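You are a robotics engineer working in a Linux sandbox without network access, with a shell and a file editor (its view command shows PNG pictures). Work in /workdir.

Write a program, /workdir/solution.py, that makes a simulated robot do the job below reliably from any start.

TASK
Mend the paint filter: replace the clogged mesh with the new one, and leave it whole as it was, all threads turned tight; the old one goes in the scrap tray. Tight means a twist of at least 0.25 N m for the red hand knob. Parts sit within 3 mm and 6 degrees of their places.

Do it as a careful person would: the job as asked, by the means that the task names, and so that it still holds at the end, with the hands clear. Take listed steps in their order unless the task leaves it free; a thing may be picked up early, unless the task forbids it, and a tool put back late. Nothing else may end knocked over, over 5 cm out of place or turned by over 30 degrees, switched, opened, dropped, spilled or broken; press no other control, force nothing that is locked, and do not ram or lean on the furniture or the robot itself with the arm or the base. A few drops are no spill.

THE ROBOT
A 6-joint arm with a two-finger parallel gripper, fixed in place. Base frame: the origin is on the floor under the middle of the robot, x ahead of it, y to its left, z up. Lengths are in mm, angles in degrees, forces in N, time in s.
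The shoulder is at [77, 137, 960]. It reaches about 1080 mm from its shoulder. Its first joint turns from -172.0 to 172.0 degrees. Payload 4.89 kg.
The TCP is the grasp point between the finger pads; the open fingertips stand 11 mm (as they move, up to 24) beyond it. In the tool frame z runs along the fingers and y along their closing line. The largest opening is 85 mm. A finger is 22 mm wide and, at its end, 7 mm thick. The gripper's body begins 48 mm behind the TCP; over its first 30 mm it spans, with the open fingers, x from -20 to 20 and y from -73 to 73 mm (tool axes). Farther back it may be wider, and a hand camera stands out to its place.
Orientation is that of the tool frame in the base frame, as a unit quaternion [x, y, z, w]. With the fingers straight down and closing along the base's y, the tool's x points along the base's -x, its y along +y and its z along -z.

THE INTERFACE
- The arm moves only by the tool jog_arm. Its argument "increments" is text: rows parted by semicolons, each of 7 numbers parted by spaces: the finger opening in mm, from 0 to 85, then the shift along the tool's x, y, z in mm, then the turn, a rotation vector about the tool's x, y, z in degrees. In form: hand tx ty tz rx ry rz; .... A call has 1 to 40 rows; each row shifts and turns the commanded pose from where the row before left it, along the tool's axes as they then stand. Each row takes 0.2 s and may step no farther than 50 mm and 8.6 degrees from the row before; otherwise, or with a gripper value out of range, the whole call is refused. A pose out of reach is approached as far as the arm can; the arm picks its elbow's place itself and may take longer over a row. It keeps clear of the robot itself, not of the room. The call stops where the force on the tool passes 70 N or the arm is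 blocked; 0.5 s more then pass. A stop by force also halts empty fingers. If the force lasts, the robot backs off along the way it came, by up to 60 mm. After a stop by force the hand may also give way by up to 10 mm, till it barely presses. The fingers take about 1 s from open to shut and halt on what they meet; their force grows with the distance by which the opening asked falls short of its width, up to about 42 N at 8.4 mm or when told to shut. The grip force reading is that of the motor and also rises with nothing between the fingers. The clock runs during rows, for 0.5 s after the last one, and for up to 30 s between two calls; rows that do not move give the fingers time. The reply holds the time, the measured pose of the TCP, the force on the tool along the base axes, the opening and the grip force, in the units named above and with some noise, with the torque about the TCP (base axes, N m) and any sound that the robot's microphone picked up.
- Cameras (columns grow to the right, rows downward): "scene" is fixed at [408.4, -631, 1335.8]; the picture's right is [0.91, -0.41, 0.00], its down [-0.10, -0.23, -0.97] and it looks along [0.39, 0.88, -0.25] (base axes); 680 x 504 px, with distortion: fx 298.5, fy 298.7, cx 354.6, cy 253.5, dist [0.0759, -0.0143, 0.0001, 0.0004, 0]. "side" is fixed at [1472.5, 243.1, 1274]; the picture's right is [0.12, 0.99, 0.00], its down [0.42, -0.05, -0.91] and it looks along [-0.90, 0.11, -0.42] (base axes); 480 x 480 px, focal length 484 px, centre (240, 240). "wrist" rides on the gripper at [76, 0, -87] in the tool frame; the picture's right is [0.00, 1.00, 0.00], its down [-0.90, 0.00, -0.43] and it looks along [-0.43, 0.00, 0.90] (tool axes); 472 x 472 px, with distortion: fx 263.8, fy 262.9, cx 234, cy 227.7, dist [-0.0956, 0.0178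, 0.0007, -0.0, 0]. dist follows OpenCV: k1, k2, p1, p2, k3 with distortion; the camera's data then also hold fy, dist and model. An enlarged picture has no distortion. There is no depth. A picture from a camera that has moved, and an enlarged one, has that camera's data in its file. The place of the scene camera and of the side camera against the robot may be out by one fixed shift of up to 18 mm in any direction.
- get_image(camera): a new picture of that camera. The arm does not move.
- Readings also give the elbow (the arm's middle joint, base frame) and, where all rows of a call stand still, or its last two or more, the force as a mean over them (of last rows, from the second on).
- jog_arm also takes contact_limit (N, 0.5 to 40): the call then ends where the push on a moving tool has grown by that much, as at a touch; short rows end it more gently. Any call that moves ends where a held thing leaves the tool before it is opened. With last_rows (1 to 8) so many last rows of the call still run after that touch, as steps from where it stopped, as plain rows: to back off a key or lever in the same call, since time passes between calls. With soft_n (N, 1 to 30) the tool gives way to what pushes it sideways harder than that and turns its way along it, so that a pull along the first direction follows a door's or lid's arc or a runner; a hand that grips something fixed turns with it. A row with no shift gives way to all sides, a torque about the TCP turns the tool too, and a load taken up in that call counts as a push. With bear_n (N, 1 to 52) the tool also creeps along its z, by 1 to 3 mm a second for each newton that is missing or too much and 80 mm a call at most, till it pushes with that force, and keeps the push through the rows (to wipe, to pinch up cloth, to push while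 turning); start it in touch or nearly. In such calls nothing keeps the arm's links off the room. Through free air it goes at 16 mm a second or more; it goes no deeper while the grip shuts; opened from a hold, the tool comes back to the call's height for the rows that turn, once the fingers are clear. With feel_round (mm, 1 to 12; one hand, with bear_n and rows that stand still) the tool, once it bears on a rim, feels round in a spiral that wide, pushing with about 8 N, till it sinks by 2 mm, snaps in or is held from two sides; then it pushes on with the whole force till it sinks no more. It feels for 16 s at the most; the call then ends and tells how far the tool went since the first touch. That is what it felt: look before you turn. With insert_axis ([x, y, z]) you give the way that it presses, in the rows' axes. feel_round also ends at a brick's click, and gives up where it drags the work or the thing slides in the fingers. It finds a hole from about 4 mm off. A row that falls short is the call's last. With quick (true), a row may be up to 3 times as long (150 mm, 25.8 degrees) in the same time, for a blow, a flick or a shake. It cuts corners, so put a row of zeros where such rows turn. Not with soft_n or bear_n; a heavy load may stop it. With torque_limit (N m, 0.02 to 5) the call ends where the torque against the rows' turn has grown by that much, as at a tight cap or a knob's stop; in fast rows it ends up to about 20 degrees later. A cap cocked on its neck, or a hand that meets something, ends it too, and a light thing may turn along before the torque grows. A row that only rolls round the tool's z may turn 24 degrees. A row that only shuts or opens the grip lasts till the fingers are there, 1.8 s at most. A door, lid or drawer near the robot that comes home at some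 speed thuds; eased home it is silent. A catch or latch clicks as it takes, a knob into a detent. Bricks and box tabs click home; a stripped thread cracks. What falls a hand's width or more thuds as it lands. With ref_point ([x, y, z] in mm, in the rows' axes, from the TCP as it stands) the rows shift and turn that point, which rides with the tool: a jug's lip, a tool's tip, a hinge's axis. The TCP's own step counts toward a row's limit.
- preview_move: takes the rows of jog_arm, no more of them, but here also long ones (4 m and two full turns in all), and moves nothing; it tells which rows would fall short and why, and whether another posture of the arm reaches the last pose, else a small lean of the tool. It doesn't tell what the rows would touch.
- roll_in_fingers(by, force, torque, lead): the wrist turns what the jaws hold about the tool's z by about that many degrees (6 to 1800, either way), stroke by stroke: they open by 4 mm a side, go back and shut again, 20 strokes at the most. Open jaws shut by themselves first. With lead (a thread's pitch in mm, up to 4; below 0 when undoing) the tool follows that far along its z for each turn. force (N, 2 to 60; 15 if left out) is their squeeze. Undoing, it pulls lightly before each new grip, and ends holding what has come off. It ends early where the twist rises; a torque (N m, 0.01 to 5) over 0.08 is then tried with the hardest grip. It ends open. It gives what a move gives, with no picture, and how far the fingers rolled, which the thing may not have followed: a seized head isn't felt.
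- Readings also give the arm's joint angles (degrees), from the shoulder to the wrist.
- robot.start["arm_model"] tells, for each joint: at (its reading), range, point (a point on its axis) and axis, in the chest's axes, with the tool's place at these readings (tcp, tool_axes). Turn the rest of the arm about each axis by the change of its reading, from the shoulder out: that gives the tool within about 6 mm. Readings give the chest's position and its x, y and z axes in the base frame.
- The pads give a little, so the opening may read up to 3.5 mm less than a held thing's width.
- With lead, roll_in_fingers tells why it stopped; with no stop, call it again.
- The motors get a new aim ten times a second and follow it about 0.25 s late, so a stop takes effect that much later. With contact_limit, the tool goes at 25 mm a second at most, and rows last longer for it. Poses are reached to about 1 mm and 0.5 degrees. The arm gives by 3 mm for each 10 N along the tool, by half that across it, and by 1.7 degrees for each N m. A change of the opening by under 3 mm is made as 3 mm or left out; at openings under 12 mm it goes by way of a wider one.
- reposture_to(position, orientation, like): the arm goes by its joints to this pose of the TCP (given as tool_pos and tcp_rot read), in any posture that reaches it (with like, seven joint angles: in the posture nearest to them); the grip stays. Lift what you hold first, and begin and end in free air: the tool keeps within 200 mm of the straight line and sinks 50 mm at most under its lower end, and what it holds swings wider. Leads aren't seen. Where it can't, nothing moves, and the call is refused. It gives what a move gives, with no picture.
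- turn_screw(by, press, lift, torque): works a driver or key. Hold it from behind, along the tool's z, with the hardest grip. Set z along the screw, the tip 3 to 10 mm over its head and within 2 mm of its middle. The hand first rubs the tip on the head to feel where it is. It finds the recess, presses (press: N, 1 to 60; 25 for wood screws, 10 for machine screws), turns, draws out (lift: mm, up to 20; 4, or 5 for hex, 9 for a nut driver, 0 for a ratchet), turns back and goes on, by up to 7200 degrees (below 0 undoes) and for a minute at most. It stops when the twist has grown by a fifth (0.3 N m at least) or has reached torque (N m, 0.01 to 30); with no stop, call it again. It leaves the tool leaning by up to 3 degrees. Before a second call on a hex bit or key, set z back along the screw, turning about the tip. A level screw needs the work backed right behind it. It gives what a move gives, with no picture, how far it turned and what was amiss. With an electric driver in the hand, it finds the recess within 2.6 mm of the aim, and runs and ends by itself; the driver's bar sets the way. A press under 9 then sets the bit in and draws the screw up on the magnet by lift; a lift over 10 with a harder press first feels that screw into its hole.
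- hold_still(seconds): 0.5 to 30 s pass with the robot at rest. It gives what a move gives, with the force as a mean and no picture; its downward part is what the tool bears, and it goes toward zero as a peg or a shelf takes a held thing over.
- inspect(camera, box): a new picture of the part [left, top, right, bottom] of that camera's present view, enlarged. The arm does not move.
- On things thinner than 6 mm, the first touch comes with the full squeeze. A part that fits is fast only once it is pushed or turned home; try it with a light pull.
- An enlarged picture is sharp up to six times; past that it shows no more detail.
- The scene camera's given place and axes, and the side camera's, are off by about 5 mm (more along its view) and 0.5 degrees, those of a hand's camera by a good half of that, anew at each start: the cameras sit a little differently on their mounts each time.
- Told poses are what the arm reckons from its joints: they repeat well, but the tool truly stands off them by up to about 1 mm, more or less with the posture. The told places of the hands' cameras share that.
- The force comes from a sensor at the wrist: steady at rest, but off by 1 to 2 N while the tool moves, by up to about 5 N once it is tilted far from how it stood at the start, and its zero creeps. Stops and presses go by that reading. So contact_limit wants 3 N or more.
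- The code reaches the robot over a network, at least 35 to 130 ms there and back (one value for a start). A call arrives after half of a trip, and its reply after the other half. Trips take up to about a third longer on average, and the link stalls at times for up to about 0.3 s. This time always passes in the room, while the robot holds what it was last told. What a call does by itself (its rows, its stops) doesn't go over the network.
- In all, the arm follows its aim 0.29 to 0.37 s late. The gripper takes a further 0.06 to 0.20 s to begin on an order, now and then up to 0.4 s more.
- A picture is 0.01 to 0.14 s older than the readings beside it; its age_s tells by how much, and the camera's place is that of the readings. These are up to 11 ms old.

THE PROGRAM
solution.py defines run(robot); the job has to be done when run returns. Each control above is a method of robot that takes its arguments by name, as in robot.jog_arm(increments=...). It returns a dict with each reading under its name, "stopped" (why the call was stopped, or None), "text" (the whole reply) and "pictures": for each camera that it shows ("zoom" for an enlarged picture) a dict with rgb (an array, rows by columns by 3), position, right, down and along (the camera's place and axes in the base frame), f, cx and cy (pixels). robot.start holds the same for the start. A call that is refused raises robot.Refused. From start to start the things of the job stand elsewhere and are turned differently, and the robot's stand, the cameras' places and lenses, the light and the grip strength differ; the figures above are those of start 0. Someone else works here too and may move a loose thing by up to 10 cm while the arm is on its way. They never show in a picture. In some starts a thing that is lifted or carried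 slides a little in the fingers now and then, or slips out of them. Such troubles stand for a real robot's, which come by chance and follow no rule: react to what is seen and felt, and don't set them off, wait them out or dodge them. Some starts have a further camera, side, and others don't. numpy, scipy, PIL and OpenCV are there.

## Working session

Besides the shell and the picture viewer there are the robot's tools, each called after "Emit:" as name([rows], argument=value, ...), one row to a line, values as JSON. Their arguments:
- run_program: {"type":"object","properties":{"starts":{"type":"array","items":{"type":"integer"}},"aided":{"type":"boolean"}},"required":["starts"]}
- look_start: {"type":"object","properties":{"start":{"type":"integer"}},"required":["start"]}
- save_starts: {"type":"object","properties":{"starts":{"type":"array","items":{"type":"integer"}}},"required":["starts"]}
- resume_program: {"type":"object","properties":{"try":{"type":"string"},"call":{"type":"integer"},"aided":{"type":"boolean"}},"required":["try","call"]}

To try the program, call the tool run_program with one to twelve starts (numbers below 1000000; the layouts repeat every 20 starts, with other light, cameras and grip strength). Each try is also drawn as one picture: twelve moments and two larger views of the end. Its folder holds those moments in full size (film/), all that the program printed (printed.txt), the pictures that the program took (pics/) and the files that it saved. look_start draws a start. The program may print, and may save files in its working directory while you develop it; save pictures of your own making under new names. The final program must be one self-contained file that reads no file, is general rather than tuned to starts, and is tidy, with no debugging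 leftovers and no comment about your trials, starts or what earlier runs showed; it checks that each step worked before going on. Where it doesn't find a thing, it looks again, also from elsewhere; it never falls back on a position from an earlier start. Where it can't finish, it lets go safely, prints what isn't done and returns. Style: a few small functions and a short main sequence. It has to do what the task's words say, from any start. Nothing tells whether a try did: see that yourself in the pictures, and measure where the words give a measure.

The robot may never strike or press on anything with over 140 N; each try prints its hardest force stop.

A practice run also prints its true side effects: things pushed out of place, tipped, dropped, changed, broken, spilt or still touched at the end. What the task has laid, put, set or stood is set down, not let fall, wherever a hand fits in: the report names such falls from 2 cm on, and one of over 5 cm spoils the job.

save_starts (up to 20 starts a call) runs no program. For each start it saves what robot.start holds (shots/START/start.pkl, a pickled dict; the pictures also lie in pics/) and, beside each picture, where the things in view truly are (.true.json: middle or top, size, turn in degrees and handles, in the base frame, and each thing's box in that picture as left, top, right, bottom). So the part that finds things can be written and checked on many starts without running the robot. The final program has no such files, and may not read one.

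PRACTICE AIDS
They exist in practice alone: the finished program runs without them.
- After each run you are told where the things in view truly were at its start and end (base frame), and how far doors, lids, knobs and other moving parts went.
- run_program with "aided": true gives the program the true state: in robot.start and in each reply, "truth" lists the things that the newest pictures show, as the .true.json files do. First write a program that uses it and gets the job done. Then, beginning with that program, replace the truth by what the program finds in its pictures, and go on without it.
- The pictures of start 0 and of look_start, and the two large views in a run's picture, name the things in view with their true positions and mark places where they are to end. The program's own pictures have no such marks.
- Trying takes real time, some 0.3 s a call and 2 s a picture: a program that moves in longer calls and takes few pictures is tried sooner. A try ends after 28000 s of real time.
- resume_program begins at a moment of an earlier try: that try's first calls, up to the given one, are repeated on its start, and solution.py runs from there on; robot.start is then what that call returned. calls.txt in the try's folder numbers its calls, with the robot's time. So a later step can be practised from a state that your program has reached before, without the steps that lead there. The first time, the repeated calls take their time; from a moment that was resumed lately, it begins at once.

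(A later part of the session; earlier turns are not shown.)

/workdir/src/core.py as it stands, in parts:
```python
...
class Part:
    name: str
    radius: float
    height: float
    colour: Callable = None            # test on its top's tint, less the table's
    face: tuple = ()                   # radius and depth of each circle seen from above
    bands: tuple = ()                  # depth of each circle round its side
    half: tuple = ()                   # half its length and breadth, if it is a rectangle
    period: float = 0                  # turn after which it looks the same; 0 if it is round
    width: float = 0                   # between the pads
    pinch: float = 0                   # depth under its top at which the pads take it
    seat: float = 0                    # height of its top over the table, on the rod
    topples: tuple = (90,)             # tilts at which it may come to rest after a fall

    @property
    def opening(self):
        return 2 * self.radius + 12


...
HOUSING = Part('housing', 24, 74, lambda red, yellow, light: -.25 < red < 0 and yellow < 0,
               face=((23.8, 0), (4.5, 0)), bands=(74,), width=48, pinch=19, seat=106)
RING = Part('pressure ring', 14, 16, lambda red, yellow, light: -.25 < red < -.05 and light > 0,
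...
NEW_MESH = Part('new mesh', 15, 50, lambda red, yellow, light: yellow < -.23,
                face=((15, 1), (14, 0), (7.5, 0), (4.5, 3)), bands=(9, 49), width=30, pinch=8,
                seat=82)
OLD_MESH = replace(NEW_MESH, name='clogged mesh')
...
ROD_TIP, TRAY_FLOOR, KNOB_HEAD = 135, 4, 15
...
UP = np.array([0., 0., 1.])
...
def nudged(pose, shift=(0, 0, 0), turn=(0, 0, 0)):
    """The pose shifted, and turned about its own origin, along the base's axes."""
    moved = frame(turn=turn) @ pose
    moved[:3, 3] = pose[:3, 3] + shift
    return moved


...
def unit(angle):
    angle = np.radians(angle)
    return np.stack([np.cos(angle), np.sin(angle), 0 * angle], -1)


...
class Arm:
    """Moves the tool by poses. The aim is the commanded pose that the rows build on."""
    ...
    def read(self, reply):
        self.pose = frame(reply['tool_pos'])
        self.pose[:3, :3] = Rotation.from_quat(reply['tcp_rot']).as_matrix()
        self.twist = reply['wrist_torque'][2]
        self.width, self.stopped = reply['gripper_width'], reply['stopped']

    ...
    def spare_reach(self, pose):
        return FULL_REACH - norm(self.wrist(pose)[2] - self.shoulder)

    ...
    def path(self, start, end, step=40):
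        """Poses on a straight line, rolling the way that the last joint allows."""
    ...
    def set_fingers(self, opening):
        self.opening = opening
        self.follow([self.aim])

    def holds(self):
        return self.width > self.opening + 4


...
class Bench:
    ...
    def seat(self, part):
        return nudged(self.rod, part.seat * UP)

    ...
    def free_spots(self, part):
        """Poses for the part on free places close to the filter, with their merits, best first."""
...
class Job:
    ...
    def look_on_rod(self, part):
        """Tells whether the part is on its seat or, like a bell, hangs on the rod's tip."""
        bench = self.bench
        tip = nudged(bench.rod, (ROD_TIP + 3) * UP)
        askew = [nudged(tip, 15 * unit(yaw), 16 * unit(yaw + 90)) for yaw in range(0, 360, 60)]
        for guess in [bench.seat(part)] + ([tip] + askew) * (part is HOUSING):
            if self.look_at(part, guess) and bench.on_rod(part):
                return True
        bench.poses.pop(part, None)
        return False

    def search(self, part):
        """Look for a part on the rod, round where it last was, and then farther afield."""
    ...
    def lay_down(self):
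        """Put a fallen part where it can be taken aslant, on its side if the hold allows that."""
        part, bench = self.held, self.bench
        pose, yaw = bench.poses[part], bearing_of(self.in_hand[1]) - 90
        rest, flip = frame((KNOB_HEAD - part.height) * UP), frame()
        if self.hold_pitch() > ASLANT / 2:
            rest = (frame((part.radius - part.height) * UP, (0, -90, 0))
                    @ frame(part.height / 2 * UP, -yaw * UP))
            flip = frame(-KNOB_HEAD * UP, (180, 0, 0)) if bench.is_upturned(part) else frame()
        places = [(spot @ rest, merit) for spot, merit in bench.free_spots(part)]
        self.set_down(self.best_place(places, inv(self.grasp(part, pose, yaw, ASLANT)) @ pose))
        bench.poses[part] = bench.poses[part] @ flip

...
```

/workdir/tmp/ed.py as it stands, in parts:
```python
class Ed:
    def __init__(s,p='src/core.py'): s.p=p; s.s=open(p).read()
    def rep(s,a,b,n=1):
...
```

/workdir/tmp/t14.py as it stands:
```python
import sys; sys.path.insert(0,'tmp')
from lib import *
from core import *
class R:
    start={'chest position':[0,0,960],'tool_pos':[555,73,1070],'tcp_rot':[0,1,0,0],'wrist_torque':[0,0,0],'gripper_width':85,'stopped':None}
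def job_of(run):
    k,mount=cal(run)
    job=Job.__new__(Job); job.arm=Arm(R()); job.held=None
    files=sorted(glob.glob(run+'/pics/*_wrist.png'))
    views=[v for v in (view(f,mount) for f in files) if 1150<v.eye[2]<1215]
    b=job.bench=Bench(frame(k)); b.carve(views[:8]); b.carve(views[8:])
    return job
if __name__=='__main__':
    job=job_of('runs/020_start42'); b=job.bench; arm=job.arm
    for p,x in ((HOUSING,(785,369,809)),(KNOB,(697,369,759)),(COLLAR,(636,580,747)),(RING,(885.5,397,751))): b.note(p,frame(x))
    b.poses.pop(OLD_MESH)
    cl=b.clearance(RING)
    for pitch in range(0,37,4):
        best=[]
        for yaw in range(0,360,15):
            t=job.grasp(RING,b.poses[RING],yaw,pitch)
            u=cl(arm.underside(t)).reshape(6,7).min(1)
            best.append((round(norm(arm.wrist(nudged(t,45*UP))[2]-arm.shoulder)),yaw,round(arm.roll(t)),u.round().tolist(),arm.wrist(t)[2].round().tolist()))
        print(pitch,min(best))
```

```bash
cd /workdir && python3 - <<'E'
s=open('src/core.py').read()
def rep(a,b):
    global s
    assert s.count(a)==1,(s.count(a),a)
    s=s.replace(a,b)
rep("""    topples: tuple = (90,)  ""","""    lid: float = 0                     # thickness of its top, if it is hollow under that
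    topples: tuple = (90,)  """)
rep("bands=(74,), width=48, pinch=19, seat=106)","bands=(74,), width=48, pinch=19, seat=106, lid=3)")
rep("                seat=82)","                seat=82, lid=8)")
rep("tip = nudged(bench.rod, (ROD_TIP + 3) * UP)","tip = nudged(bench.rod, (ROD_TIP + part.lid) * UP)")
rep("[bench.seat(part)] + ([tip] + askew) * (part is HOUSING):","[bench.seat(part)] + [tip] * (part.lid > 0) + askew * (part is HOUSING):")
rep("""        places = [(spot @ rest, merit) for spot, merit in bench.free_spots(part)]
""","""        places = [(spot @ rest, merit) for spot, merit in bench.free_spots(part)
                  if self.arm.spare_reach(nudged(spot @ rest @ inv(self.in_hand), 45 * UP)) > 0]
""")
open('src/core.py','w').write(s)
print(max(map(len,s.splitlines())))
E
cat > src/exp_slip_old.py <<'E'

import traceback as _tb, os as _os
_follow = Arm.follow
_T = dict(job=None, n=0, m=0, rng=np.random.default_rng(int.from_bytes(_os.urandom(4), 'little')))
_init = Job.__init__
def _job_init(self, robot):
    _init(self, robot); _T['job'] = self
Job.__init__ = _job_init
def _slippery(self, poses, **limits):
    job, rng = _T['job'], _T['rng']
    names = [f.name for f in _tb.extract_stack()]
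    if not (job and job.held and 'skim' in names and self.holds() and len(poses) > 4):
        return _follow(self, poses, **limits)
    if job.held is OLD_MESH and _T['n'] < 1:
        _T['n'] += 1
    elif job.held is NEW_MESH and 'fit' in names and _T['m'] < 1:
        _T['m'] += 1
        _follow(self, poses)
    else:
        return _follow(self, poses, **limits)
    off = rng.uniform(1, 6)
    _follow(self, self.path(self.aim, nudged(self.aim, off * unit(rng.uniform(0, 360)))))
    self.read(self.robot.jog_arm(increments='; '.join([f'{job.held.width + 6} 0 0 0 0 0 0'] * 3)))
    self.set_fingers(self.opening)
    _follow(self, self.path(self.aim, nudged(self.aim, 40 * unit(rng.uniform(0, 360)) + 20 * UP)))
    print('TEST SLIP', job.held.name, 'off %.1f' % off)
    return False
Arm.follow = _slippery
E
cat src/core.py src/exp_slip_old.py src/debug.py > solution.py; python3 -c "import ast;ast.parse(open('solution.py').read())"; sed -n 1,60p tmp/t24.py
```

```text
100
import os; os.environ['OMP_NUM_THREADS']='1'; os.environ['OPENBLAS_NUM_THREADS']='1'
import sys,time,copy; sys.path.insert(0,'tmp')
from t14 import *
from multiprocessing import Pool
cv2.setNumThreads(1)
class Done(Exception): pass
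def first_seen(run,name):
    for l in open(run+'/log.txt'):
        m=re.search(r'SEE '+name+r' ok \[([^\]]*)\].*yaw (-?\d+)',l)
        if m: return frame(np.array(m.group(1).split(),float),float(m.group(2))*UP)
def base(run):
    k,mount=cal(run)
    job=Job.__new__(Job); job.arm=Arm(R()); job.held=None; job.balked=[]
    files=sorted(glob.glob(run+'/pics/*_wrist.png'))
    views=[v for v in (view(f,mount) for f in files) if 1150<v.eye[2]<1215]
    b=job.bench=Bench(frame(k)); b.carve(views[:8])
    b.note(TRAY,first_seen(run,'scrap tray')); b.note(NEW_MESH,first_seen(run,'new mesh'))
    return job
def trial(args):
    run,n=args; out=[]
    job0=base(run)
    for t in range(n):
        rng=np.random.default_rng(abs(hash((run,t)))%2**32)
        job=copy.copy(job0); job.arm=copy.copy(job0.arm); b=job.bench=copy.copy(job0.bench); b.solid=b.solid.copy(); b.poses=dict(b.poses); arm=job.arm
        b.rod=nudged(b.rod,np.r_[rng.normal(0,1.5,2),0]); b.poses.update({p:b.seat(p) for p in (KNOB,COLLAR,HOUSING,RING,OLD_MESH)})
        notes=[]
        def shove(part):
            room=distance_transform_edt(b.heights(part)==b.table)*5
            for _ in range(50):
                p=nudged(b.poses[part],rng.uniform(30,100)*unit(rng.uniform(0,360)))
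                i,j=np.rint((p[:2,3]-b.cells[0,0,0,:2])/5).astype(int)
                if 0<=i<169 and 0<=j<169 and room[i,j]>part.radius+8: b.note(part,p); notes.append('shove %s %s'%(part.name,p[:2,3].round())); return
        def pick(part):
            if not b.on_rod(part) and t and rng.random()<.4: shove(part)
            tool,g=job.plan_grasp(part)
            if np.sum(g==0)>12: raise Impasse('no room '+part.name)
            if g.min()<5: notes.append('tight pick %s %d'%(part.name,np.sum(g==0)))
            arm.aim=tool; job.held=part; job.in_hand=inv(tool)@b.poses[part]; arm.opening=part.width-12; arm.width=part.width
        def put(target,*a):
            part=job.held; tool=target@inv(job.in_hand)
            g=b.clearance(part,rod=not a)(apply(tool,hand_points(part.opening)))
            if g.min()<8: notes.append('tight put %s %.0f %d'%(part.name,g.min(),np.sum(g==0)))
            b.poses[part]=target; job.held=None; arm.aim=tool
            if a: raise Done
        job.pick=pick; job.set_down=put; job.carry_to=put; job.locate=lambda p:0
        try:
            for p in (KNOB,COLLAR,HOUSING,RING): job.take_off(p)
            job.scrap(OLD_MESH)
            for p in (NEW_MESH,RING,HOUSING,COLLAR,KNOB):
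                try: job.fit(p)
                except Done: pass
            job.plan_grasp(KNOB)
            res='ok'
        except Impasse as e: res='FAIL '+str(e)
        out.append((run,t,res,notes))
    return out
if __name__=='__main__':
    runs=[r for k in sys.argv[2:] for r in sorted(glob.glob('runs/%s_start*'%k))]
    tot=0
    with Pool(os.cpu_count()) as pool:
```

Emit:
run_program(starts=[84,7,1,3,5,10,16,18], aided=true)

```text
start 84: the program ran to its end; ended at 935 s after 461 calls; force stops 0; side effects: none; picture: runs/029_start84/film.png
truly, at the start (base frame, mm): new mesh middle [520.0, 305.0, 760.0], turned -62.0 degrees; filter housing middle [610.0, 375.0, 804.0], turned 0.0 degrees; brass seal collar middle [610.0, 375.0, 847.0], turned 0.0 degrees; red hand knob middle [610.0, 375.0, 865.0], turned 0.0 degrees; scrap tray top [800.0, 303.0, 739.0], turned 25.0 degrees; steel upright middle [260.0, 400.0, 827.0], turned 0.0 degrees; steel upright middle [260.0, 310.0, 827.0], turned 0.0 degrees; steel upright middle [350.0, 400.0, 827.0], turned 0.0 degrees; rock wool slab middle [305.0, 510.0, 826.0], turned 0.0 degrees; steel upright middle [350.0, 310.0, 827.0], turned 0.0 degrees; upright socket box middle [255.0, 238.0, 790.0], turned 0.0 degrees
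truly, at the end (base frame, mm): new mesh middle [610.0, 374.0, 792.0], turned -67.0 degrees; filter housing middle [610.0, 375.0, 804.0], turned 96.0 degrees; brass seal collar middle [610.0, 375.0, 847.0], turned 15.0 degrees; red hand knob middle [610.0, 375.0, 865.0], turned -159.0 degrees; clogged mesh middle [794.0, 315.0, 764.0], turned 0.0 degrees; scrap tray top [800.0, 303.0, 739.0], turned 25.0 degrees; leaflet middle [639.0, 647.0, 868.0], turned 16.0 degrees; steel upright middle [350.0, 400.0, 827.0], turned 0.0 degrees; steel upright middle [350.0, 310.0, 827.0], turned 0.0 degrees; scrap tray middle [800.0, 303.0, 750.0], turned 25.0 degrees; rock wool slab middle [305.0, 510.0, 826.0], turned 0.0 degrees; steel upright middle [260.0, 400.0, 827.0], turned 0.0 degrees; black leakage switch middle [928.0, 330.0, 772.0], turned 0.0 degrees; steel upright middle [260.0, 310.0, 827.0], turned 0.0 degrees; white blanking piece middle [915.0, 470.0, 746.0], turned 0.0 degrees; upright socket box middle [255.0, 238.0, 790.0], turned 0.0 degrees
TEST SLIP clogged mesh off 2.6
Looking again: the clogged mesh slipped out of the fingers.
TEST SLIP new mesh off 1.7
Looking again: the new mesh slipped out of the fingers.

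start 7: the program ran to its end; ended at 956 s after 483 calls; force stops 0; side effects: none; picture: runs/029_start7/film.png
truly, at the start (base frame, mm): new mesh middle [674.0, 231.0, 760.0], turned 75.0 degrees; filter housing middle [660.0, 375.0, 804.0], turned 0.0 degrees; brass seal collar middle [660.0, 375.0, 847.0], turned 0.0 degrees; red hand knob middle [660.0, 375.0, 865.0], turned 0.0 degrees; scrap tray top [841.0, 302.0, 739.0], turned -21.0 degrees; steel upright middle [400.0, 310.0, 827.0], turned 0.0 degrees
truly, at the end (base frame, mm): new mesh middle [660.0, 374.0, 792.0], turned 120.0 degrees; filter housing middle [660.0, 375.0, 804.0], turned -10.0 degrees; brass seal collar middle [661.0, 375.0, 847.0], turned 0.0 degrees; red hand knob middle [660.0, 375.0, 865.0], turned 148.0 degrees; clogged mesh middle [843.0, 304.0, 764.0], turned 0.0 degrees; scrap tray top [841.0, 302.0, 739.0], turned -21.0 degrees; steel upright middle [400.0, 400.0, 827.0], turned 0.0 degrees; scrap tray middle [841.0, 302.0, 750.0], turned -21.0 degrees; steel upright middle [400.0, 310.0, 827.0], turned 0.0 degrees; rock wool slab middle [355.0, 510.0, 826.0], turned 0.0 degrees; leaflet middle [663.0, 734.0, 868.0], turned 3.0 degrees; steel upright middle [310.0, 400.0, 827.0], turned 0.0 degrees; black leakage switch middle [978.0, 330.0, 772.0], turned 0.0 degrees; steel upright middle [310.0, 310.0, 827.0], turned 0.0 degrees; white blanking piece middle [965.0, 470.0, 746.0], turned 0.0 degrees; upright socket box middle [305.0, 238.0, 790.0], turned 0.0 degrees
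TEST SLIP clogged mesh off 2.1
Looking again: the clogged mesh slipped out of the fingers.
TEST SLIP new mesh off 2.9
Looking again: the new mesh slipped out of the fingers.
Looking again: the housing slipped out of the fingers.

start 1: the program ran to its end; ended at 923 s after 466 calls; force stops 0; side effects: none; picture: runs/029_start1/film.png
truly, at the start (base frame, mm): new mesh middle [589.0, 519.0, 760.0], turned -92.0 degrees; filter housing middle [660.0, 375.0, 804.0], turned 0.0 degrees; brass seal collar middle [660.0, 375.0, 847.0], turned 0.0 degrees; red hand knob middle [660.0, 375.0, 865.0], turned 0.0 degrees; scrap tray top [852.0, 349.0, 739.0], turned -14.0 degrees
truly, at the end (base frame, mm): new mesh middle [660.0, 375.0, 792.0], turned -110.0 degrees; filter housing middle [660.0, 375.0, 804.0], turned -90.0 degrees; brass seal collar middle [660.0, 375.0, 847.0], turned 45.0 degrees; red hand knob middle [660.0, 375.0, 865.0], turned -154.0 degrees; clogged mesh middle [851.0, 350.0, 764.0], turned -62.0 degrees; scrap tray top [852.0, 349.0, 739.0], turned -14.0 degrees; steel upright middle [400.0, 400.0, 827.0], turned 0.0 degrees; scrap tray middle [852.0, 349.0, 750.0], turned -14.0 degrees; steel upright middle [400.0, 310.0, 827.0], turned 0.0 degrees; leaflet middle [766.0, 674.0, 868.0], turned -7.0 degrees; rock wool slab middle [355.0, 510.0, 826.0], turned 0.0 degrees; steel upright middle [310.0, 400.0, 827.0], turned 0.0 degrees; black leakage switch middle [978.0, 330.0, 772.0], turned 0.0 degrees; steel upright middle [310.0, 310.0, 827.0], turned 0.0 degrees; white blanking piece middle [965.0, 470.0, 746.0], turned 0.0 degrees; upright socket box middle [305.0, 238.0, 790.0], turned 0.0 degrees
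TEST SLIP clogged mesh off 2.1
Looking again: the clogged mesh slipped out of the fingers.
TEST SLIP new mesh off 1.5
Looking again: the new mesh slipped out of the fingers.

start 3: the program ran to its end; ended at 978 s after 502 calls; force stops 0; side effects: none; picture: runs/029_start3/film.png
truly, at the start (base frame, mm): new mesh middle [403.0, 711.0, 760.0], turned 132.0 degrees; filter housing middle [560.0, 525.0, 804.0], turned 0.0 degrees; brass seal collar middle [560.0, 525.0, 847.0], turned 0.0 degrees; red hand knob middle [560.0, 525.0, 865.0], turned 0.0 degrees; scrap tray top [721.0, 519.0, 739.0], turned 10.0 degrees
truly, at the end (base frame, mm): new mesh middle [559.0, 525.0, 792.0], turned 119.0 degrees; filter housing middle [560.0, 525.0, 804.0], turned 105.0 degrees; brass seal collar middle [560.0, 525.0, 847.0], turned -15.0 degrees; red hand knob middle [560.0, 525.0, 865.0], turned -154.0 degrees; clogged mesh middle [721.0, 521.0, 764.0], turned -66.0 degrees; scrap tray top [721.0, 519.0, 739.0], turned 10.0 degrees; scrap tray middle [721.0, 519.0, 750.0], turned 10.0 degrees; steel upright middle [300.0, 550.0, 827.0], turned 0.0 degrees; steel upright middle [300.0, 460.0, 827.0], turned 0.0 degrees; rock wool slab middle [255.0, 660.0, 826.0], turned 0.0 degrees; black leakage switch middle [878.0, 480.0, 772.0], turned 0.0 degrees; steel upright middle [210.0, 550.0, 827.0], turned 0.0 degrees; steel upright middle [210.0, 460.0, 827.0], turned 0.0 degrees; white blanking piece middle [865.0, 620.0, 746.0], turned 0.0 degrees; leaflet middle [632.0, 894.0, 868.0], turned -4.0 degrees; upright socket box middle [205.0, 388.0, 790.0], turned 0.0 degrees
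TEST SLIP clogged mesh off 5.3
Looking again: the clogged mesh slipped out of the fingers.
TEST SLIP new mesh off 2.6
Looking again: the new mesh slipped out of the fingers.
Looking again: the pressure ring is not where it was.

start 5: the program ran to its end; ended at 656 s after 332 calls; force stops 0; side effects: pf old on the floor; pf old was dropped, not set down; picture: runs/029_start5/film.png
truly, at the start (base frame, mm): new mesh middle [437.0, 487.0, 760.0], turned 32.0 degrees; filter housing middle [610.0, 525.0, 804.0], turned 0.0 degrees; brass seal collar middle [610.0, 525.0, 847.0], turned 0.0 degrees; red hand knob middle [610.0, 525.0, 865.0], turned 0.0 degrees; scrap tray top [789.0, 624.0, 739.0], turned -20.0 degrees; steel upright middle [350.0, 460.0, 827.0], turned 0.0 degrees
truly, at the end (base frame, mm): new mesh middle [437.0, 487.0, 760.0], turned 32.0 degrees; white pressure ring middle [714.0, 435.0, 743.0], turned -60.0 degrees; filter housing middle [579.0, 435.0, 772.0], turned 0.0 degrees; brass seal collar middle [760.0, 495.0, 741.0], turned 0.0 degrees; red hand knob middle [519.0, 630.0, 747.0], turned -91.0 degrees; scrap tray top [789.0, 624.0, 739.0], turned -20.0 degrees; steel upright middle [350.0, 460.0, 827.0], turned 0.0 degrees; steel upright middle [350.0, 550.0, 827.0], turned 0.0 degrees; steel upright middle [260.0, 460.0, 827.0], turned 0.0 degrees; upright socket box middle [255.0, 388.0, 790.0], turned 0.0 degrees
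TEST SLIP clogged mesh off 3.6
Looking again: the clogged mesh slipped out of the fingers.
Stopped, as the clogged mesh is not to be found on the table. Not done: scrap the clogged mesh; fit the new mesh; fit the pressure ring; fit the housing; fit the brass collar; fit the red knob; tighten the knob

start 10: the program ran to its end; ended at 710 s after 353 calls; force stops 0; side effects: none; picture: runs/029_start10/film.png
truly, at the start (base frame, mm): new mesh middle [657.0, 338.0, 760.0], turned 9.0 degrees; filter housing middle [660.0, 475.0, 804.0], turned 0.0 degrees; brass seal collar middle [660.0, 475.0, 847.0], turned 0.0 degrees; red hand knob middle [660.0, 475.0, 865.0], turned 0.0 degrees; scrap tray top [731.0, 587.0, 739.0], turned 6.0 degrees; steel upright middle [400.0, 410.0, 827.0], turned 0.0 degrees; upright socket box middle [305.0, 338.0, 790.0], turned 0.0 degrees; steel upright middle [310.0, 410.0, 827.0], turned 0.0 degrees; steel upright middle [400.0, 500.0, 827.0], turned 0.0 degrees
truly, at the end (base frame, mm): new mesh middle [530.0, 550.0, 749.0], turned 55.0 degrees; white pressure ring middle [750.0, 386.0, 743.0], turned 60.0 degrees; filter housing middle [525.0, 506.0, 772.0], turned 30.0 degrees; brass seal collar middle [794.0, 444.0, 741.0], turned 0.0 degrees; red hand knob middle [583.0, 581.0, 747.0], turned -119.0 degrees; clogged mesh middle [733.0, 574.0, 764.0], turned 48.0 degrees; scrap tray top [731.0, 587.0, 739.0], turned 6.0 degrees; steel upright middle [400.0, 500.0, 827.0], turned 0.0 degrees; rock wool slab middle [355.0, 610.0, 826.0], turned 0.0 degrees; steel upright middle [400.0, 410.0, 827.0], turned 0.0 degrees; steel upright middle [310.0, 500.0, 827.0], turned 0.0 degrees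; leaflet middle [685.0, 827.0, 868.0], turned 2.0 degrees; scrap tray middle [731.0, 587.0, 750.0], turned 6.0 degrees; steel upright middle [310.0, 410.0, 827.0], turned 0.0 degrees
TEST SLIP clogged mesh off 2.8
Looking again: the clogged mesh slipped out of the fingers.
TEST SLIP new mesh off 5.7
Looking again: the new mesh slipped out of the fingers.
Stopped, as the hand has no room at the new mesh. Not done: fit the new mesh; fit the pressure ring; fit the housing; fit the brass collar; fit the red knob; tighten the knob

start 16: the program ran to its end; ended at 1440 s after 712 calls; force stops 0; side effects: none; picture: runs/029_start16/film.png
truly, at the start (base frame, mm): new mesh middle [484.0, 559.0, 760.0], turned 122.0 degrees; filter housing middle [560.0, 475.0, 804.0], turned 0.0 degrees; brass seal collar middle [560.0, 475.0, 847.0], turned 0.0 degrees; red hand knob middle [560.0, 475.0, 865.0], turned 0.0 degrees; scrap tray top [727.0, 447.0, 739.0], turned -17.0 degrees
truly, at the end (base frame, mm): new mesh middle [560.0, 475.0, 792.0], turned -178.0 degrees; filter housing middle [560.0, 474.0, 804.0], turned 18.0 degrees; brass seal collar middle [560.0, 475.0, 847.0], turned 0.0 degrees; red hand knob middle [560.0, 475.0, 865.0], turned -153.0 degrees; clogged mesh middle [726.0, 446.0, 764.0], turned -154.0 degrees; scrap tray top [727.0, 447.0, 739.0], turned -17.0 degrees; scrap tray middle [727.0, 447.0, 750.0], turned -17.0 degrees; steel upright middle [300.0, 500.0, 827.0], turned 0.0 degrees; steel upright middle [300.0, 410.0, 827.0], turned 0.0 degrees; leaflet middle [533.0, 807.0, 868.0], turned 2.0 degrees; rock wool slab middle [255.0, 610.0, 826.0], turned 0.0 degrees; steel upright middle [210.0, 500.0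, 827.0], turned 0.0 degrees; black leakage switch middle [878.0, 430.0, 772.0], turned 0.0 degrees; steel upright middle [210.0, 410.0, 827.0], turned 0.0 degrees; white blanking piece middle [865.0, 570.0, 746.0], turned 0.0 degrees; upright socket box middle [205.0, 338.0, 790.0], turned 0.0 degrees
TEST SLIP clogged mesh off 4.1
Looking again: the clogged mesh slipped out of the fingers.
Looking again: the clogged mesh slipped out of the fingers.
TEST SLIP new mesh off 2.9
Looking again: the new mesh slipped out of the fingers.

start 18: the program ran to its end; ended at 640 s after 306 calls; force stops 0; side effects: none; picture: runs/029_start18/film.png
truly, at the start (base frame, mm): new mesh middle [624.0, 651.0, 760.0], turned -22.0 degrees; filter housing middle [710.0, 525.0, 804.0], turned 0.0 degrees; brass seal collar middle [710.0, 525.0, 847.0], turned 0.0 degrees; red hand knob middle [710.0, 525.0, 865.0], turned 0.0 degrees; scrap tray top [919.0, 491.0, 739.0], turned 7.0 degrees; steel upright middle [450.0, 460.0, 827.0], turned 0.0 degrees; steel upright middle [360.0, 460.0, 827.0], turned 0.0 degrees; steel upright middle [450.0, 550.0, 827.0], turned 0.0 degrees; upright socket box middle [355.0, 388.0, 790.0], turned 0.0 degrees; steel upright middle [360.0, 550.0, 827.0], turned 0.0 degrees; rock wool slab middle [405.0, 660.0, 826.0], turned 0.0 degrees
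truly, at the end (base frame, mm): new mesh middle [624.0, 651.0, 760.0], turned -22.0 degrees; white pressure ring middle [785.0, 435.0, 743.0], turned -30.0 degrees; filter housing middle [709.0, 434.0, 772.0], turned 30.0 degrees; brass seal collar middle [635.0, 434.0, 741.0], turned 30.0 degrees; red hand knob middle [559.0, 602.0, 747.0], turned -120.0 degrees; clogged mesh middle [711.0, 525.0, 853.0], turned 9.0 degrees; scrap tray top [919.0, 491.0, 739.0], turned 7.0 degrees; steel upright middle [450.0, 460.0, 827.0], turned 0.0 degrees; steel upright middle [450.0, 550.0, 827.0], turned 0.0 degrees; steel upright middle [360.0, 460.0, 827.0], turned 0.0 degrees; upright socket box middle [355.0, 388.0, 790.0], turned 0.0 degrees
TEST SLIP clogged mesh off 3.9
Looking again: the clogged mesh slipped out of the fingers.
Stopped, as the clogged mesh is not to be found on the table. Not done: scrap the clogged mesh; fit the new mesh; fit the pressure ring; fit the housing; fit the brass collar; fit the red knob; tighten the knob
```

```bash
cd /workdir && for s in 18; do echo "== $s"; grep -n -A10 "TEST SLIP" runs/029_start$s/log.txt | cut -c1-190; done; for s in 84 7 1 3 10 16; do echo "== $s"; grep -A12 "TEST SLIP" runs/029_start$s/log.txt | grep "SEE\|TEST\|FOUND" | cut -c1-150; done; ls runs/029_start18/pics | tr '\n' ' ' | cut -c 900-1300
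```

```text
== 18
223:## TEST SLIP clogged mesh off 3.9
224-## Looking again: the clogged mesh slipped out of the fingers.
225-206 428s let_go/release/set_fingers [683.6 499.1 962.6] tilt 0.4 j6 -1.0 F [-0.4  0.1 -0.5] T -0.02 w 42.4  
226-207 430s let_go [ 684.1  498.6 1007.6] tilt 0.4 j6 -1.1 F [ 0.9  0.6 -0.7] T -0.02 w 42.4  
227-208 432s locate/look_at/fly [ 683.7  500.5 1007.8] tilt 0.2 j6 -1.1 F [ 0.3 -0.3 -0.2] T 0.0 w 42.4  
228-209    SEE clogged mesh NONE [682.9 510.5 868.2] off [-0.3 10.6 -2.1] tilt 2/20 az 26 yaw -0 sc 0.27 q 0.28 err [-23.7 -20.7 -40.8]
229-210 435s locate/search/look_on_rod/look_at/fly [ 711.7  526.9 1007.5] tilt 0.2 j6 -0.4 F [-0.2 -0.8 -0.2] T -0.01 w 42.4  
230-211    SEE clogged mesh NONE [705.  522.9 801.9] off [ -5.8  -3.4 -15.4] tilt 4/20 az -103 yaw -0 sc 0.31 q 0.39 err [  -0.6   -6.6 -107.1]
231-212 437s locate/search/look_on_rod/look_at/fly [ 711.7  526.9 1007.7] tilt 0.2 j6 -0.4 F [ 0.  -1.  -0.1] T 0.0 w 42.4  
232-213    SEE clogged mesh NONE [705.2 525.8 885.7] off [-5.6 -0.5  7.4] tilt 1/20 az -157 yaw -0 sc 0.18 q 0.21 err [ -0.4  -5.  -23.2]
233-214 446s locate/search/survey/fly [ 832.5  516.3 1095.4] tilt 24.0 j6 -160.6 F [-0.3  0.2  0. ] T -0.06 w 42.4  
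== 84
## TEST SLIP clogged mesh off 2.6
207    SEE clogged mesh NONE [583.1 404.4 865.8] off [ 1.4 -2.6 -3.7] tilt 5/0 az -45 yaw 0 sc 0.12 q 0.09 err [-28.4  31.   48.9]
209    SEE clogged mesh ok [609.  374.2 816.8] off [-0.   0.4  0.3] tilt 1/0 az -24 yaw 0 sc 0.43 q 0.76 err [-1.5 -0.6 -0.1]
   FOUND clogged mesh [-0.   0.4 82.3] tilt 1 {'new mesh': ([520.0, 305.0, 760.0], 0), 'filter housing': ([476.0, 360.0, 772.0], 0), 'brass seal colla
211    SEE red knob ok [745.4 433.  759.1] off [ 0.2 -0.   0.8] tilt 1/0 az 44 yaw -120 sc 0.60 q 0.88 err [-0.7 -1.1  0.1]
213    SEE brass collar ok [474.2 433.4 747.1] off [ 0.3 -0.3  0. ] tilt 0/0 az -113 yaw 30 sc 0.72 q 0.96 err [-0.8 -1.6  0.1]
## TEST SLIP new mesh off 1.7
281    SEE new mesh NONE [574.6 404.5 887.1] off [ 4.  14.4 17.6] tilt 4/0 az 63 yaw -0 sc 0.15 q 0.29 err [-36.1  28.1  70.1]
283    SEE new mesh ok [608.7 373.8 816.6] off [-0.3 -0.1  0.1] tilt 1/0 az -31 yaw 0 sc 0.42 q 0.73 err [-1.8 -0.9 -0.4]
   FOUND new mesh [-0.3 -0.1 82.1] tilt 1 {'new mesh': ([610.0, 375.0, 792.0], 0), 'filter housing': ([476.0, 360.0, 772.0], 0), 'brass seal collar': 
285    SEE red knob ok [745.3 433.5 758.4] off [-0.1  0.5 -0.8] tilt 0/0 az -37 yaw -120 sc 0.63 q 0.93 err [-0.7 -0.5 -0.6]
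287    SEE brass collar ok [473.7 433.9 746.6] off [-0.4  0.5 -0.5] tilt 0/0 az -37 yaw 30 sc 0.70 q 0.96 err [-1.3 -1.1 -0.4]
== 7
## TEST SLIP clogged mesh off 2.1
207    SEE clogged mesh NONE [683.8 383.9 869.7] off [-10.8  -7.7   0.4] tilt 1/0 az -85 yaw -0 sc 0.10 q 0.21 err [23.8  9.2 52.7]
209    SEE clogged mesh ok [660.1 375.1 815.9] off [-0.1 -0.1 -0.4] tilt 1/0 az -12 yaw -0 sc 0.43 q 0.74 err [-0.4  0.2 -1.1]
   FOUND clogged mesh [-0.1 -0.1 81.6] tilt 1 {'new mesh': ([674.0, 231.0, 760.0], 0), 'filter housing': ([795.0, 450.0, 772.0], 0), 'brass seal colla
211    SEE red knob ok [630.8 480.4 758.1] off [0.1 0.1 0. ] tilt 1/0 az -6 yaw -150 sc 0.64 q 0.89 err [-0.3  0.4 -0.9]
213    SEE brass collar ok [720.4 480.9 746.7] off [-0.2  0.4  0.2] tilt 0/0 az -47 yaw -0 sc 0.72 q 0.95 err [-0.6  0.9 -0.3]
## TEST SLIP new mesh off 2.9
266    SEE new mesh NONE [686.5 361.2 866. ] off [-7.1  7.9 -3.3] tilt 2/6 az 71 yaw 15 sc 0.15 q 0.23 err [ 24.3 -14.6 -12. ]
268    SEE new mesh NONE [654.2 379.2 807.4] off [-6.   3.9 -8.9] tilt 2/6 az 87 yaw -0 sc 0.25 q 0.39 err [ -7.9   3.1 -70.6]
270    SEE new mesh ok [665.4 374.6 873.9] off [ 5.2 -0.6 -3.4] tilt 3/6 az 19 yaw -0 sc 0.52 q 0.68 err [ 2.  -0.8 -4. ]
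   FOUND new mesh [  5.2  -0.6 139.6] tilt 3 {'new mesh': ([662.0, 375.0, 853.0], 6), 'filter housing': ([795.0, 450.0, 772.0], 0), 'brass seal collar
272    SEE red knob ok [631.1 480.3 757.8] off [ 0.3 -0.1 -0.3] tilt 0/0 az -49 yaw -150 sc 0.63 q 0.93 err [ 0.1  0.3 -1.2]
== 1
## TEST SLIP clogged mesh off 2.1
207    SEE clogged mesh NONE [668.8 401.9 870.2] off [  4.8 -10.9  -0.6] tilt 2/0 az -57 yaw -0 sc 0.07 q 0.16 err [ 9.4 27.5 53.2]
209    SEE clogged mesh ok [658.6 375.2 817.7] off [-0.5  0.  -0.1] tilt 0/0 az -0 yaw -0 sc 0.44 q 0.76 err [-0.6  0.2  0.7]
   FOUND clogged mesh [-0.5  0.  81.9] tilt 0 {'new mesh': ([589.0, 519.0, 760.0], 0), 'filter housing': ([525.0, 345.0, 772.0], 0), 'brass seal colla
211    SEE red knob ok [733.  481.2 760.4] off [-0.4  0.6  0.8] tilt 1/0 az 9 yaw -120 sc 0.63 q 0.89 err [-1.1  0.2  1.4]
213    SEE brass collar ok [523.6 465.5 747.9] off [-0.4  0.6  0.1] tilt 0/0 az -91 yaw 60 sc 0.72 q 0.94 err [-1.4  0.5  0.9]
## TEST SLIP new mesh off 1.5
265    SEE new mesh NONE [628.8 391.5 862.7] off [10.6  6.4 -8.1] tilt 1/6 az 89 yaw -15 sc 0.09 q 0.08 err [-33.2  17.1 -15.3]
267    SEE new mesh NONE [655.7 366.2 818.1] off [-3.4 -9.   0.3] tilt 10/6 az 27 yaw -0 sc 0.22 q 0.35 err [-10.1  -9.7 -59.6]
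269    SEE new mesh ok [663.1 373.3 878.2] off [ 4.  -1.9 -0.6] tilt 7/6 az -22 yaw 0 sc 0.54 q 0.94 err [-1.5  0.4  0.4]
   FOUND new mesh [  4.   -1.9 142.4] tilt 7 {'new mesh': ([662.0, 374.0, 853.0], 6), 'filter housing': ([525.0, 345.0, 772.0], 0), 'brass seal collar
271    SEE red knob ok [733.  480.2 760.3] off [-0.1 -1.  -0.1] tilt 1/0 az 67 yaw -120 sc 0.63 q 0.91 err [-1.1 -0.9  1.3]
== 3
## TEST SLIP clogged mesh off 5.3
207    SEE clogged mesh NONE [587.5 538.1 853.7] off [ -6.3   0.2 -15.6] tilt 2/6 az 34 yaw -1 sc 0.12 q 0.18 err [ 28.8  11.6 -24.2]
209    SEE clogged mesh NONE [553.9 522.2 801.2] off [ -6.1  -3.1 -15.1] tilt 5/6 az -96 yaw -0 sc 0.23 q 0.36 err [ -3.9  -1.7 -76.7]
211    SEE clogged mesh ok [556.2 527.5 876.7] off [-3.9  2.2 -0.6] tilt 6/6 az 152 yaw -0 sc 0.42 q 0.92 err [ 0.5  0.3 -1.2]
   FOUND clogged mesh [ -3.9   2.2 142.4] tilt 6 {'new mesh': ([403.0, 711.0, 760.0], 0), 'filter housing': ([425.0, 600.0, 772.0], 0), 'brass seal co
213    SEE red knob ok [603.2 645.9 758. ] off [ 0.2 -0.1 -0.3] tilt 1/0 az 36 yaw -90 sc 0.61 q 0.92 err [ 0.1 -0.1 -1. ]
## TEST SLIP new mesh off 2.6
268    SEE new mesh NONE [584.7 553.2 887.7] off [-6.8  2.1 18.4] tilt 9/6 az 148 yaw -15 sc 0.08 q 0.09 err [29.9 26.2  9.9]
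270    SEE new mesh NONE [556.3 519.1 808.4] off [-3.7 -6.1 -7.9] tilt 3/6 az -103 yaw -0 sc 0.22 q 0.37 err [ -1.4  -4.7 -69.6]
272    SEE new mesh ok [556.  526.7 876.7] off [-4.   1.4 -0.6] tilt 6/6 az 164 yaw -0 sc 0.53 q 0.91 err [ 0.5  0.9 -1.1]
   FOUND new mesh [ -4.    1.4 142.4] tilt 6 {'new mesh': ([558.0, 525.0, 853.0], 6), 'filter housing': ([425.0, 600.0, 772.0], 0), 'brass seal collar
274    SEE red knob ok [602.8 645.8 758.9] off [-0.4 -0.1  0.9] tilt 1/0 az 55 yaw -90 sc 0.60 q 0.89 err [-0.3 -0.4 -0.1]
== 10
## TEST SLIP clogged mesh off 2.8
208    SEE clogged mesh NONE [681.3 434.7 854.1] off [  1.1  -5.6 -16. ] tilt 2/0 az 151 yaw 0 sc 0.14 q 0.18 err [ 22.2 -40.8  37.1]
210    SEE clogged mesh ok [658.9 475.1 816.8] off [ 0.2 -0.5 -0.3] tilt 1/0 az 63 yaw -0 sc 0.44 q 0.75 err [-1.3 -0.2 -0.2]
   FOUND clogged mesh [ 0.2 -0.5 81.7] tilt 1 {'new mesh': ([657.0, 338.0, 760.0], 0), 'filter housing': ([525.0, 506.0, 772.0], 0), 'brass seal colla
212    SEE red knob ok [581.5 582.1 759.3] off [ 0.1 -0.   0.4] tilt 1/0 az 40 yaw -120 sc 0.62 q 0.88 err [-1.6  1.   0.3]
214    SEE brass collar ok [793.  444.9 747.3] off [ 0.4  0.3 -0. ] tilt 0/0 az 142 yaw -0 sc 0.72 q 0.97 err [-1.   0.9  0.3]
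## TEST SLIP new mesh off 5.7
283    SEE new mesh NONE [664.1 514.2 884.1] off [-14.8   4.5  14. ] tilt 1/90 az 78 yaw 15 sc 0.10 q 0.18 err [134.  -36.3 110.1]
285    SEE new mesh NONE [651.8 471.5 810.8] off [-6.9 -4.  -6.3] tilt 2/90 az -146 yaw -0 sc 0.34 q 0.40 err [122.6 -77.9  36.8]
287    SEE new mesh NONE [664.1 471.3 888.5] off [ 5.5 -4.2 10.4] tilt 1/90 az 105 yaw -0 sc 0.15 q 0.21 err [134.2 -79.  114.5]
== 16
## TEST SLIP clogged mesh off 4.1
207    SEE clogged mesh NONE [597.7 483.2 880.8] off [-1.4 -7.7 11.1] tilt 2/90 az 132 yaw 0 sc 0.13 q 0.17 err [ -28.8 -179.4  105.8]
209    SEE clogged mesh NONE [551.5 471.  807.7] off [-7.  -3.6 -9. ] tilt 3/90 az -114 yaw -0 sc 0.32 q 0.39 err [ -74.9 -189.8   32.7]
211    SEE clogged mesh NONE [562.3 471.5 883.4] off [ 3.7 -3.1  5.7] tilt 1/90 az 57 yaw 0 sc 0.14 q 0.18 err [ -64.9 -190.8  108.4]
## TEST SLIP new mesh off 2.9
444    SEE new mesh NONE [592.  437.7 850.5] off [  8.   -1.4 -19.2] tilt 0/90 az -170 yaw -15 sc 0.17 q 0.19 err [-3.8 86.8 75.5]
446    SEE new mesh NONE [551.6 471.  810.7] off [-6.9 -3.5 -6. ] tilt 2/90 az -122 yaw -0 sc 0.33 q 0.38 err [-43.9 120.7  35.7]
448    SEE new mesh NONE [562.  471.2 894.7] off [ 3.5 -3.4 17. ] tilt 1/90 az -77 yaw 0 sc 0.15 q 0.19 err [-34.1 120.8 119.7]
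on 113_zoom.png 124_zoom.json 124_zoom.png 134_zoom.json 134_zoom.png 145_zoom.json 145_zoom.png 149_zoom.json 149_zoom.png 156_zoom.json 156_zoom.png 161_zoom.json 161_zoom.png 164_zoom.json 164_zoom.png 167_zoom.json 167_zoom.png 172_zoom.json 172_zoom.png 178_zoom.json 178_zoom.png 183_zoom.json 183_zoom.png 186_zoom.json 186_zoom.png 189_zoom.json 189_zoom.png 194_zoom.json 194_zoom.png 200_zoo
```

```bash
cd /workdir && sed -n 1,40p tmp/lib.py; sed -n 1,30p tmp/t14.py; python3 - <<'E'
import glob,re,collections
q=collections.defaultdict(list)
for f in sorted(glob.glob('runs/02[0-9]_*/log.txt')):
    L=open(f).read().split('\n')
    for a,b in zip(L,L[1:]):
        if 'look_on_rod' in a:
            m=re.search(r'SEE (.*?) (ok|NONE).*sc ([\d.-]+) q ([\d.]+)',b)
            if m: q[m[1],m[2]].append((float(m[4]),float(m[3])))
for k,v in sorted(q.items()): print(k,len(v),'q',min(v),max(v))
E
```

```text
import sys,json,re,glob,numpy as np,cv2
sys.path.insert(0,'/workdir/src'); import core as c
from PIL import Image
np.set_printoptions(precision=2,suppress=True,linewidth=170)
def cal(run):
    l=[l for l in open(run+'/log.txt') if 'CAL' in l][0]
    a,b=re.findall(r'\[(.*?)\]',l); return np.array(a.split(),float),np.array(eval('['+b+']'))
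def view(f,mount):
    j=json.load(open(f[:-4]+'.json')); j=j.get('camera',j) if 'position' not in j else j
    j['rgb']=np.array(Image.open(f).convert('RGB')); return c.View(j,mount)
def rect(v,centre,half,step,yaw=0):
    a=np.arange(-half,half+step/2,step)
    pts=c.apply(c.frame(centre,yaw*c.UP),c.grid(a,a,[0])[:,:,0])
    return np.uint8(np.clip(v.colours(pts),0,255)).transpose(1,0,2)[::-1].copy()
import sys; sys.path.insert(0,'tmp')
from lib import *
from core import *
class R:
    start={'chest position':[0,0,960],'tool_pos':[555,73,1070],'tcp_rot':[0,1,0,0],'wrist_torque':[0,0,0],'gripper_width':85,'stopped':None}
def job_of(run):
    k,mount=cal(run)
    job=Job.__new__(Job); job.arm=Arm(R()); job.held=None
    files=sorted(glob.glob(run+'/pics/*_wrist.png'))
    views=[v for v in (view(f,mount) for f in files) if 1150<v.eye[2]<1215]
    b=job.bench=Bench(frame(k)); b.carve(views[:8]); b.carve(views[8:])
    return job
if __name__=='__main__':
    job=job_of('runs/020_start42'); b=job.bench; arm=job.arm
    for p,x in ((HOUSING,(785,369,809)),(KNOB,(697,369,759)),(COLLAR,(636,580,747)),(RING,(885.5,397,751))): b.note(p,frame(x))
    b.poses.pop(OLD_MESH)
    cl=b.clearance(RING)
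    for pitch in range(0,37,4):
        best=[]
        for yaw in range(0,360,15):
            t=job.grasp(RING,b.poses[RING],yaw,pitch)
            u=cl(arm.underside(t)).reshape(6,7).min(1)
            best.append((round(norm(arm.wrist(nudged(t,45*UP))[2]-arm.shoulder)),yaw,round(arm.roll(t)),u.round().tolist(),arm.wrist(t)[2].round().tolist()))
        print(pitch,min(best))
('brass collar', 'NONE') 11 q (0.12, 0.18) (0.2, 0.18)
('brass collar', 'ok') 1 q (0.8, 0.64) (0.8, 0.64)
('clogged mesh', 'NONE') 20 q (0.14, 0.1) (0.39, 0.34)
('clogged mesh', 'ok') 8 q (0.7, 0.38) (0.92, 0.42)
('housing', 'NONE') 61 q (0.17, 0.21) (0.47, 0.24)
('housing', 'ok') 6 q (0.85, 0.53) (0.99, 0.38)
('new mesh', 'NONE') 18 q (0.18, 0.21) (0.4, 0.34)
('new mesh', 'ok') 4 q (0.68, 0.52) (0.94, 0.54)
('pressure ring', 'NONE') 13 q (0.35, 0.39) (0.45, 0.42)
('pressure ring', 'ok') 3 q (0.78, 0.55) (0.81, 0.52)
('red knob', 'NONE') 11 q (0.31, 0.24) (0.41, 0.28)
```

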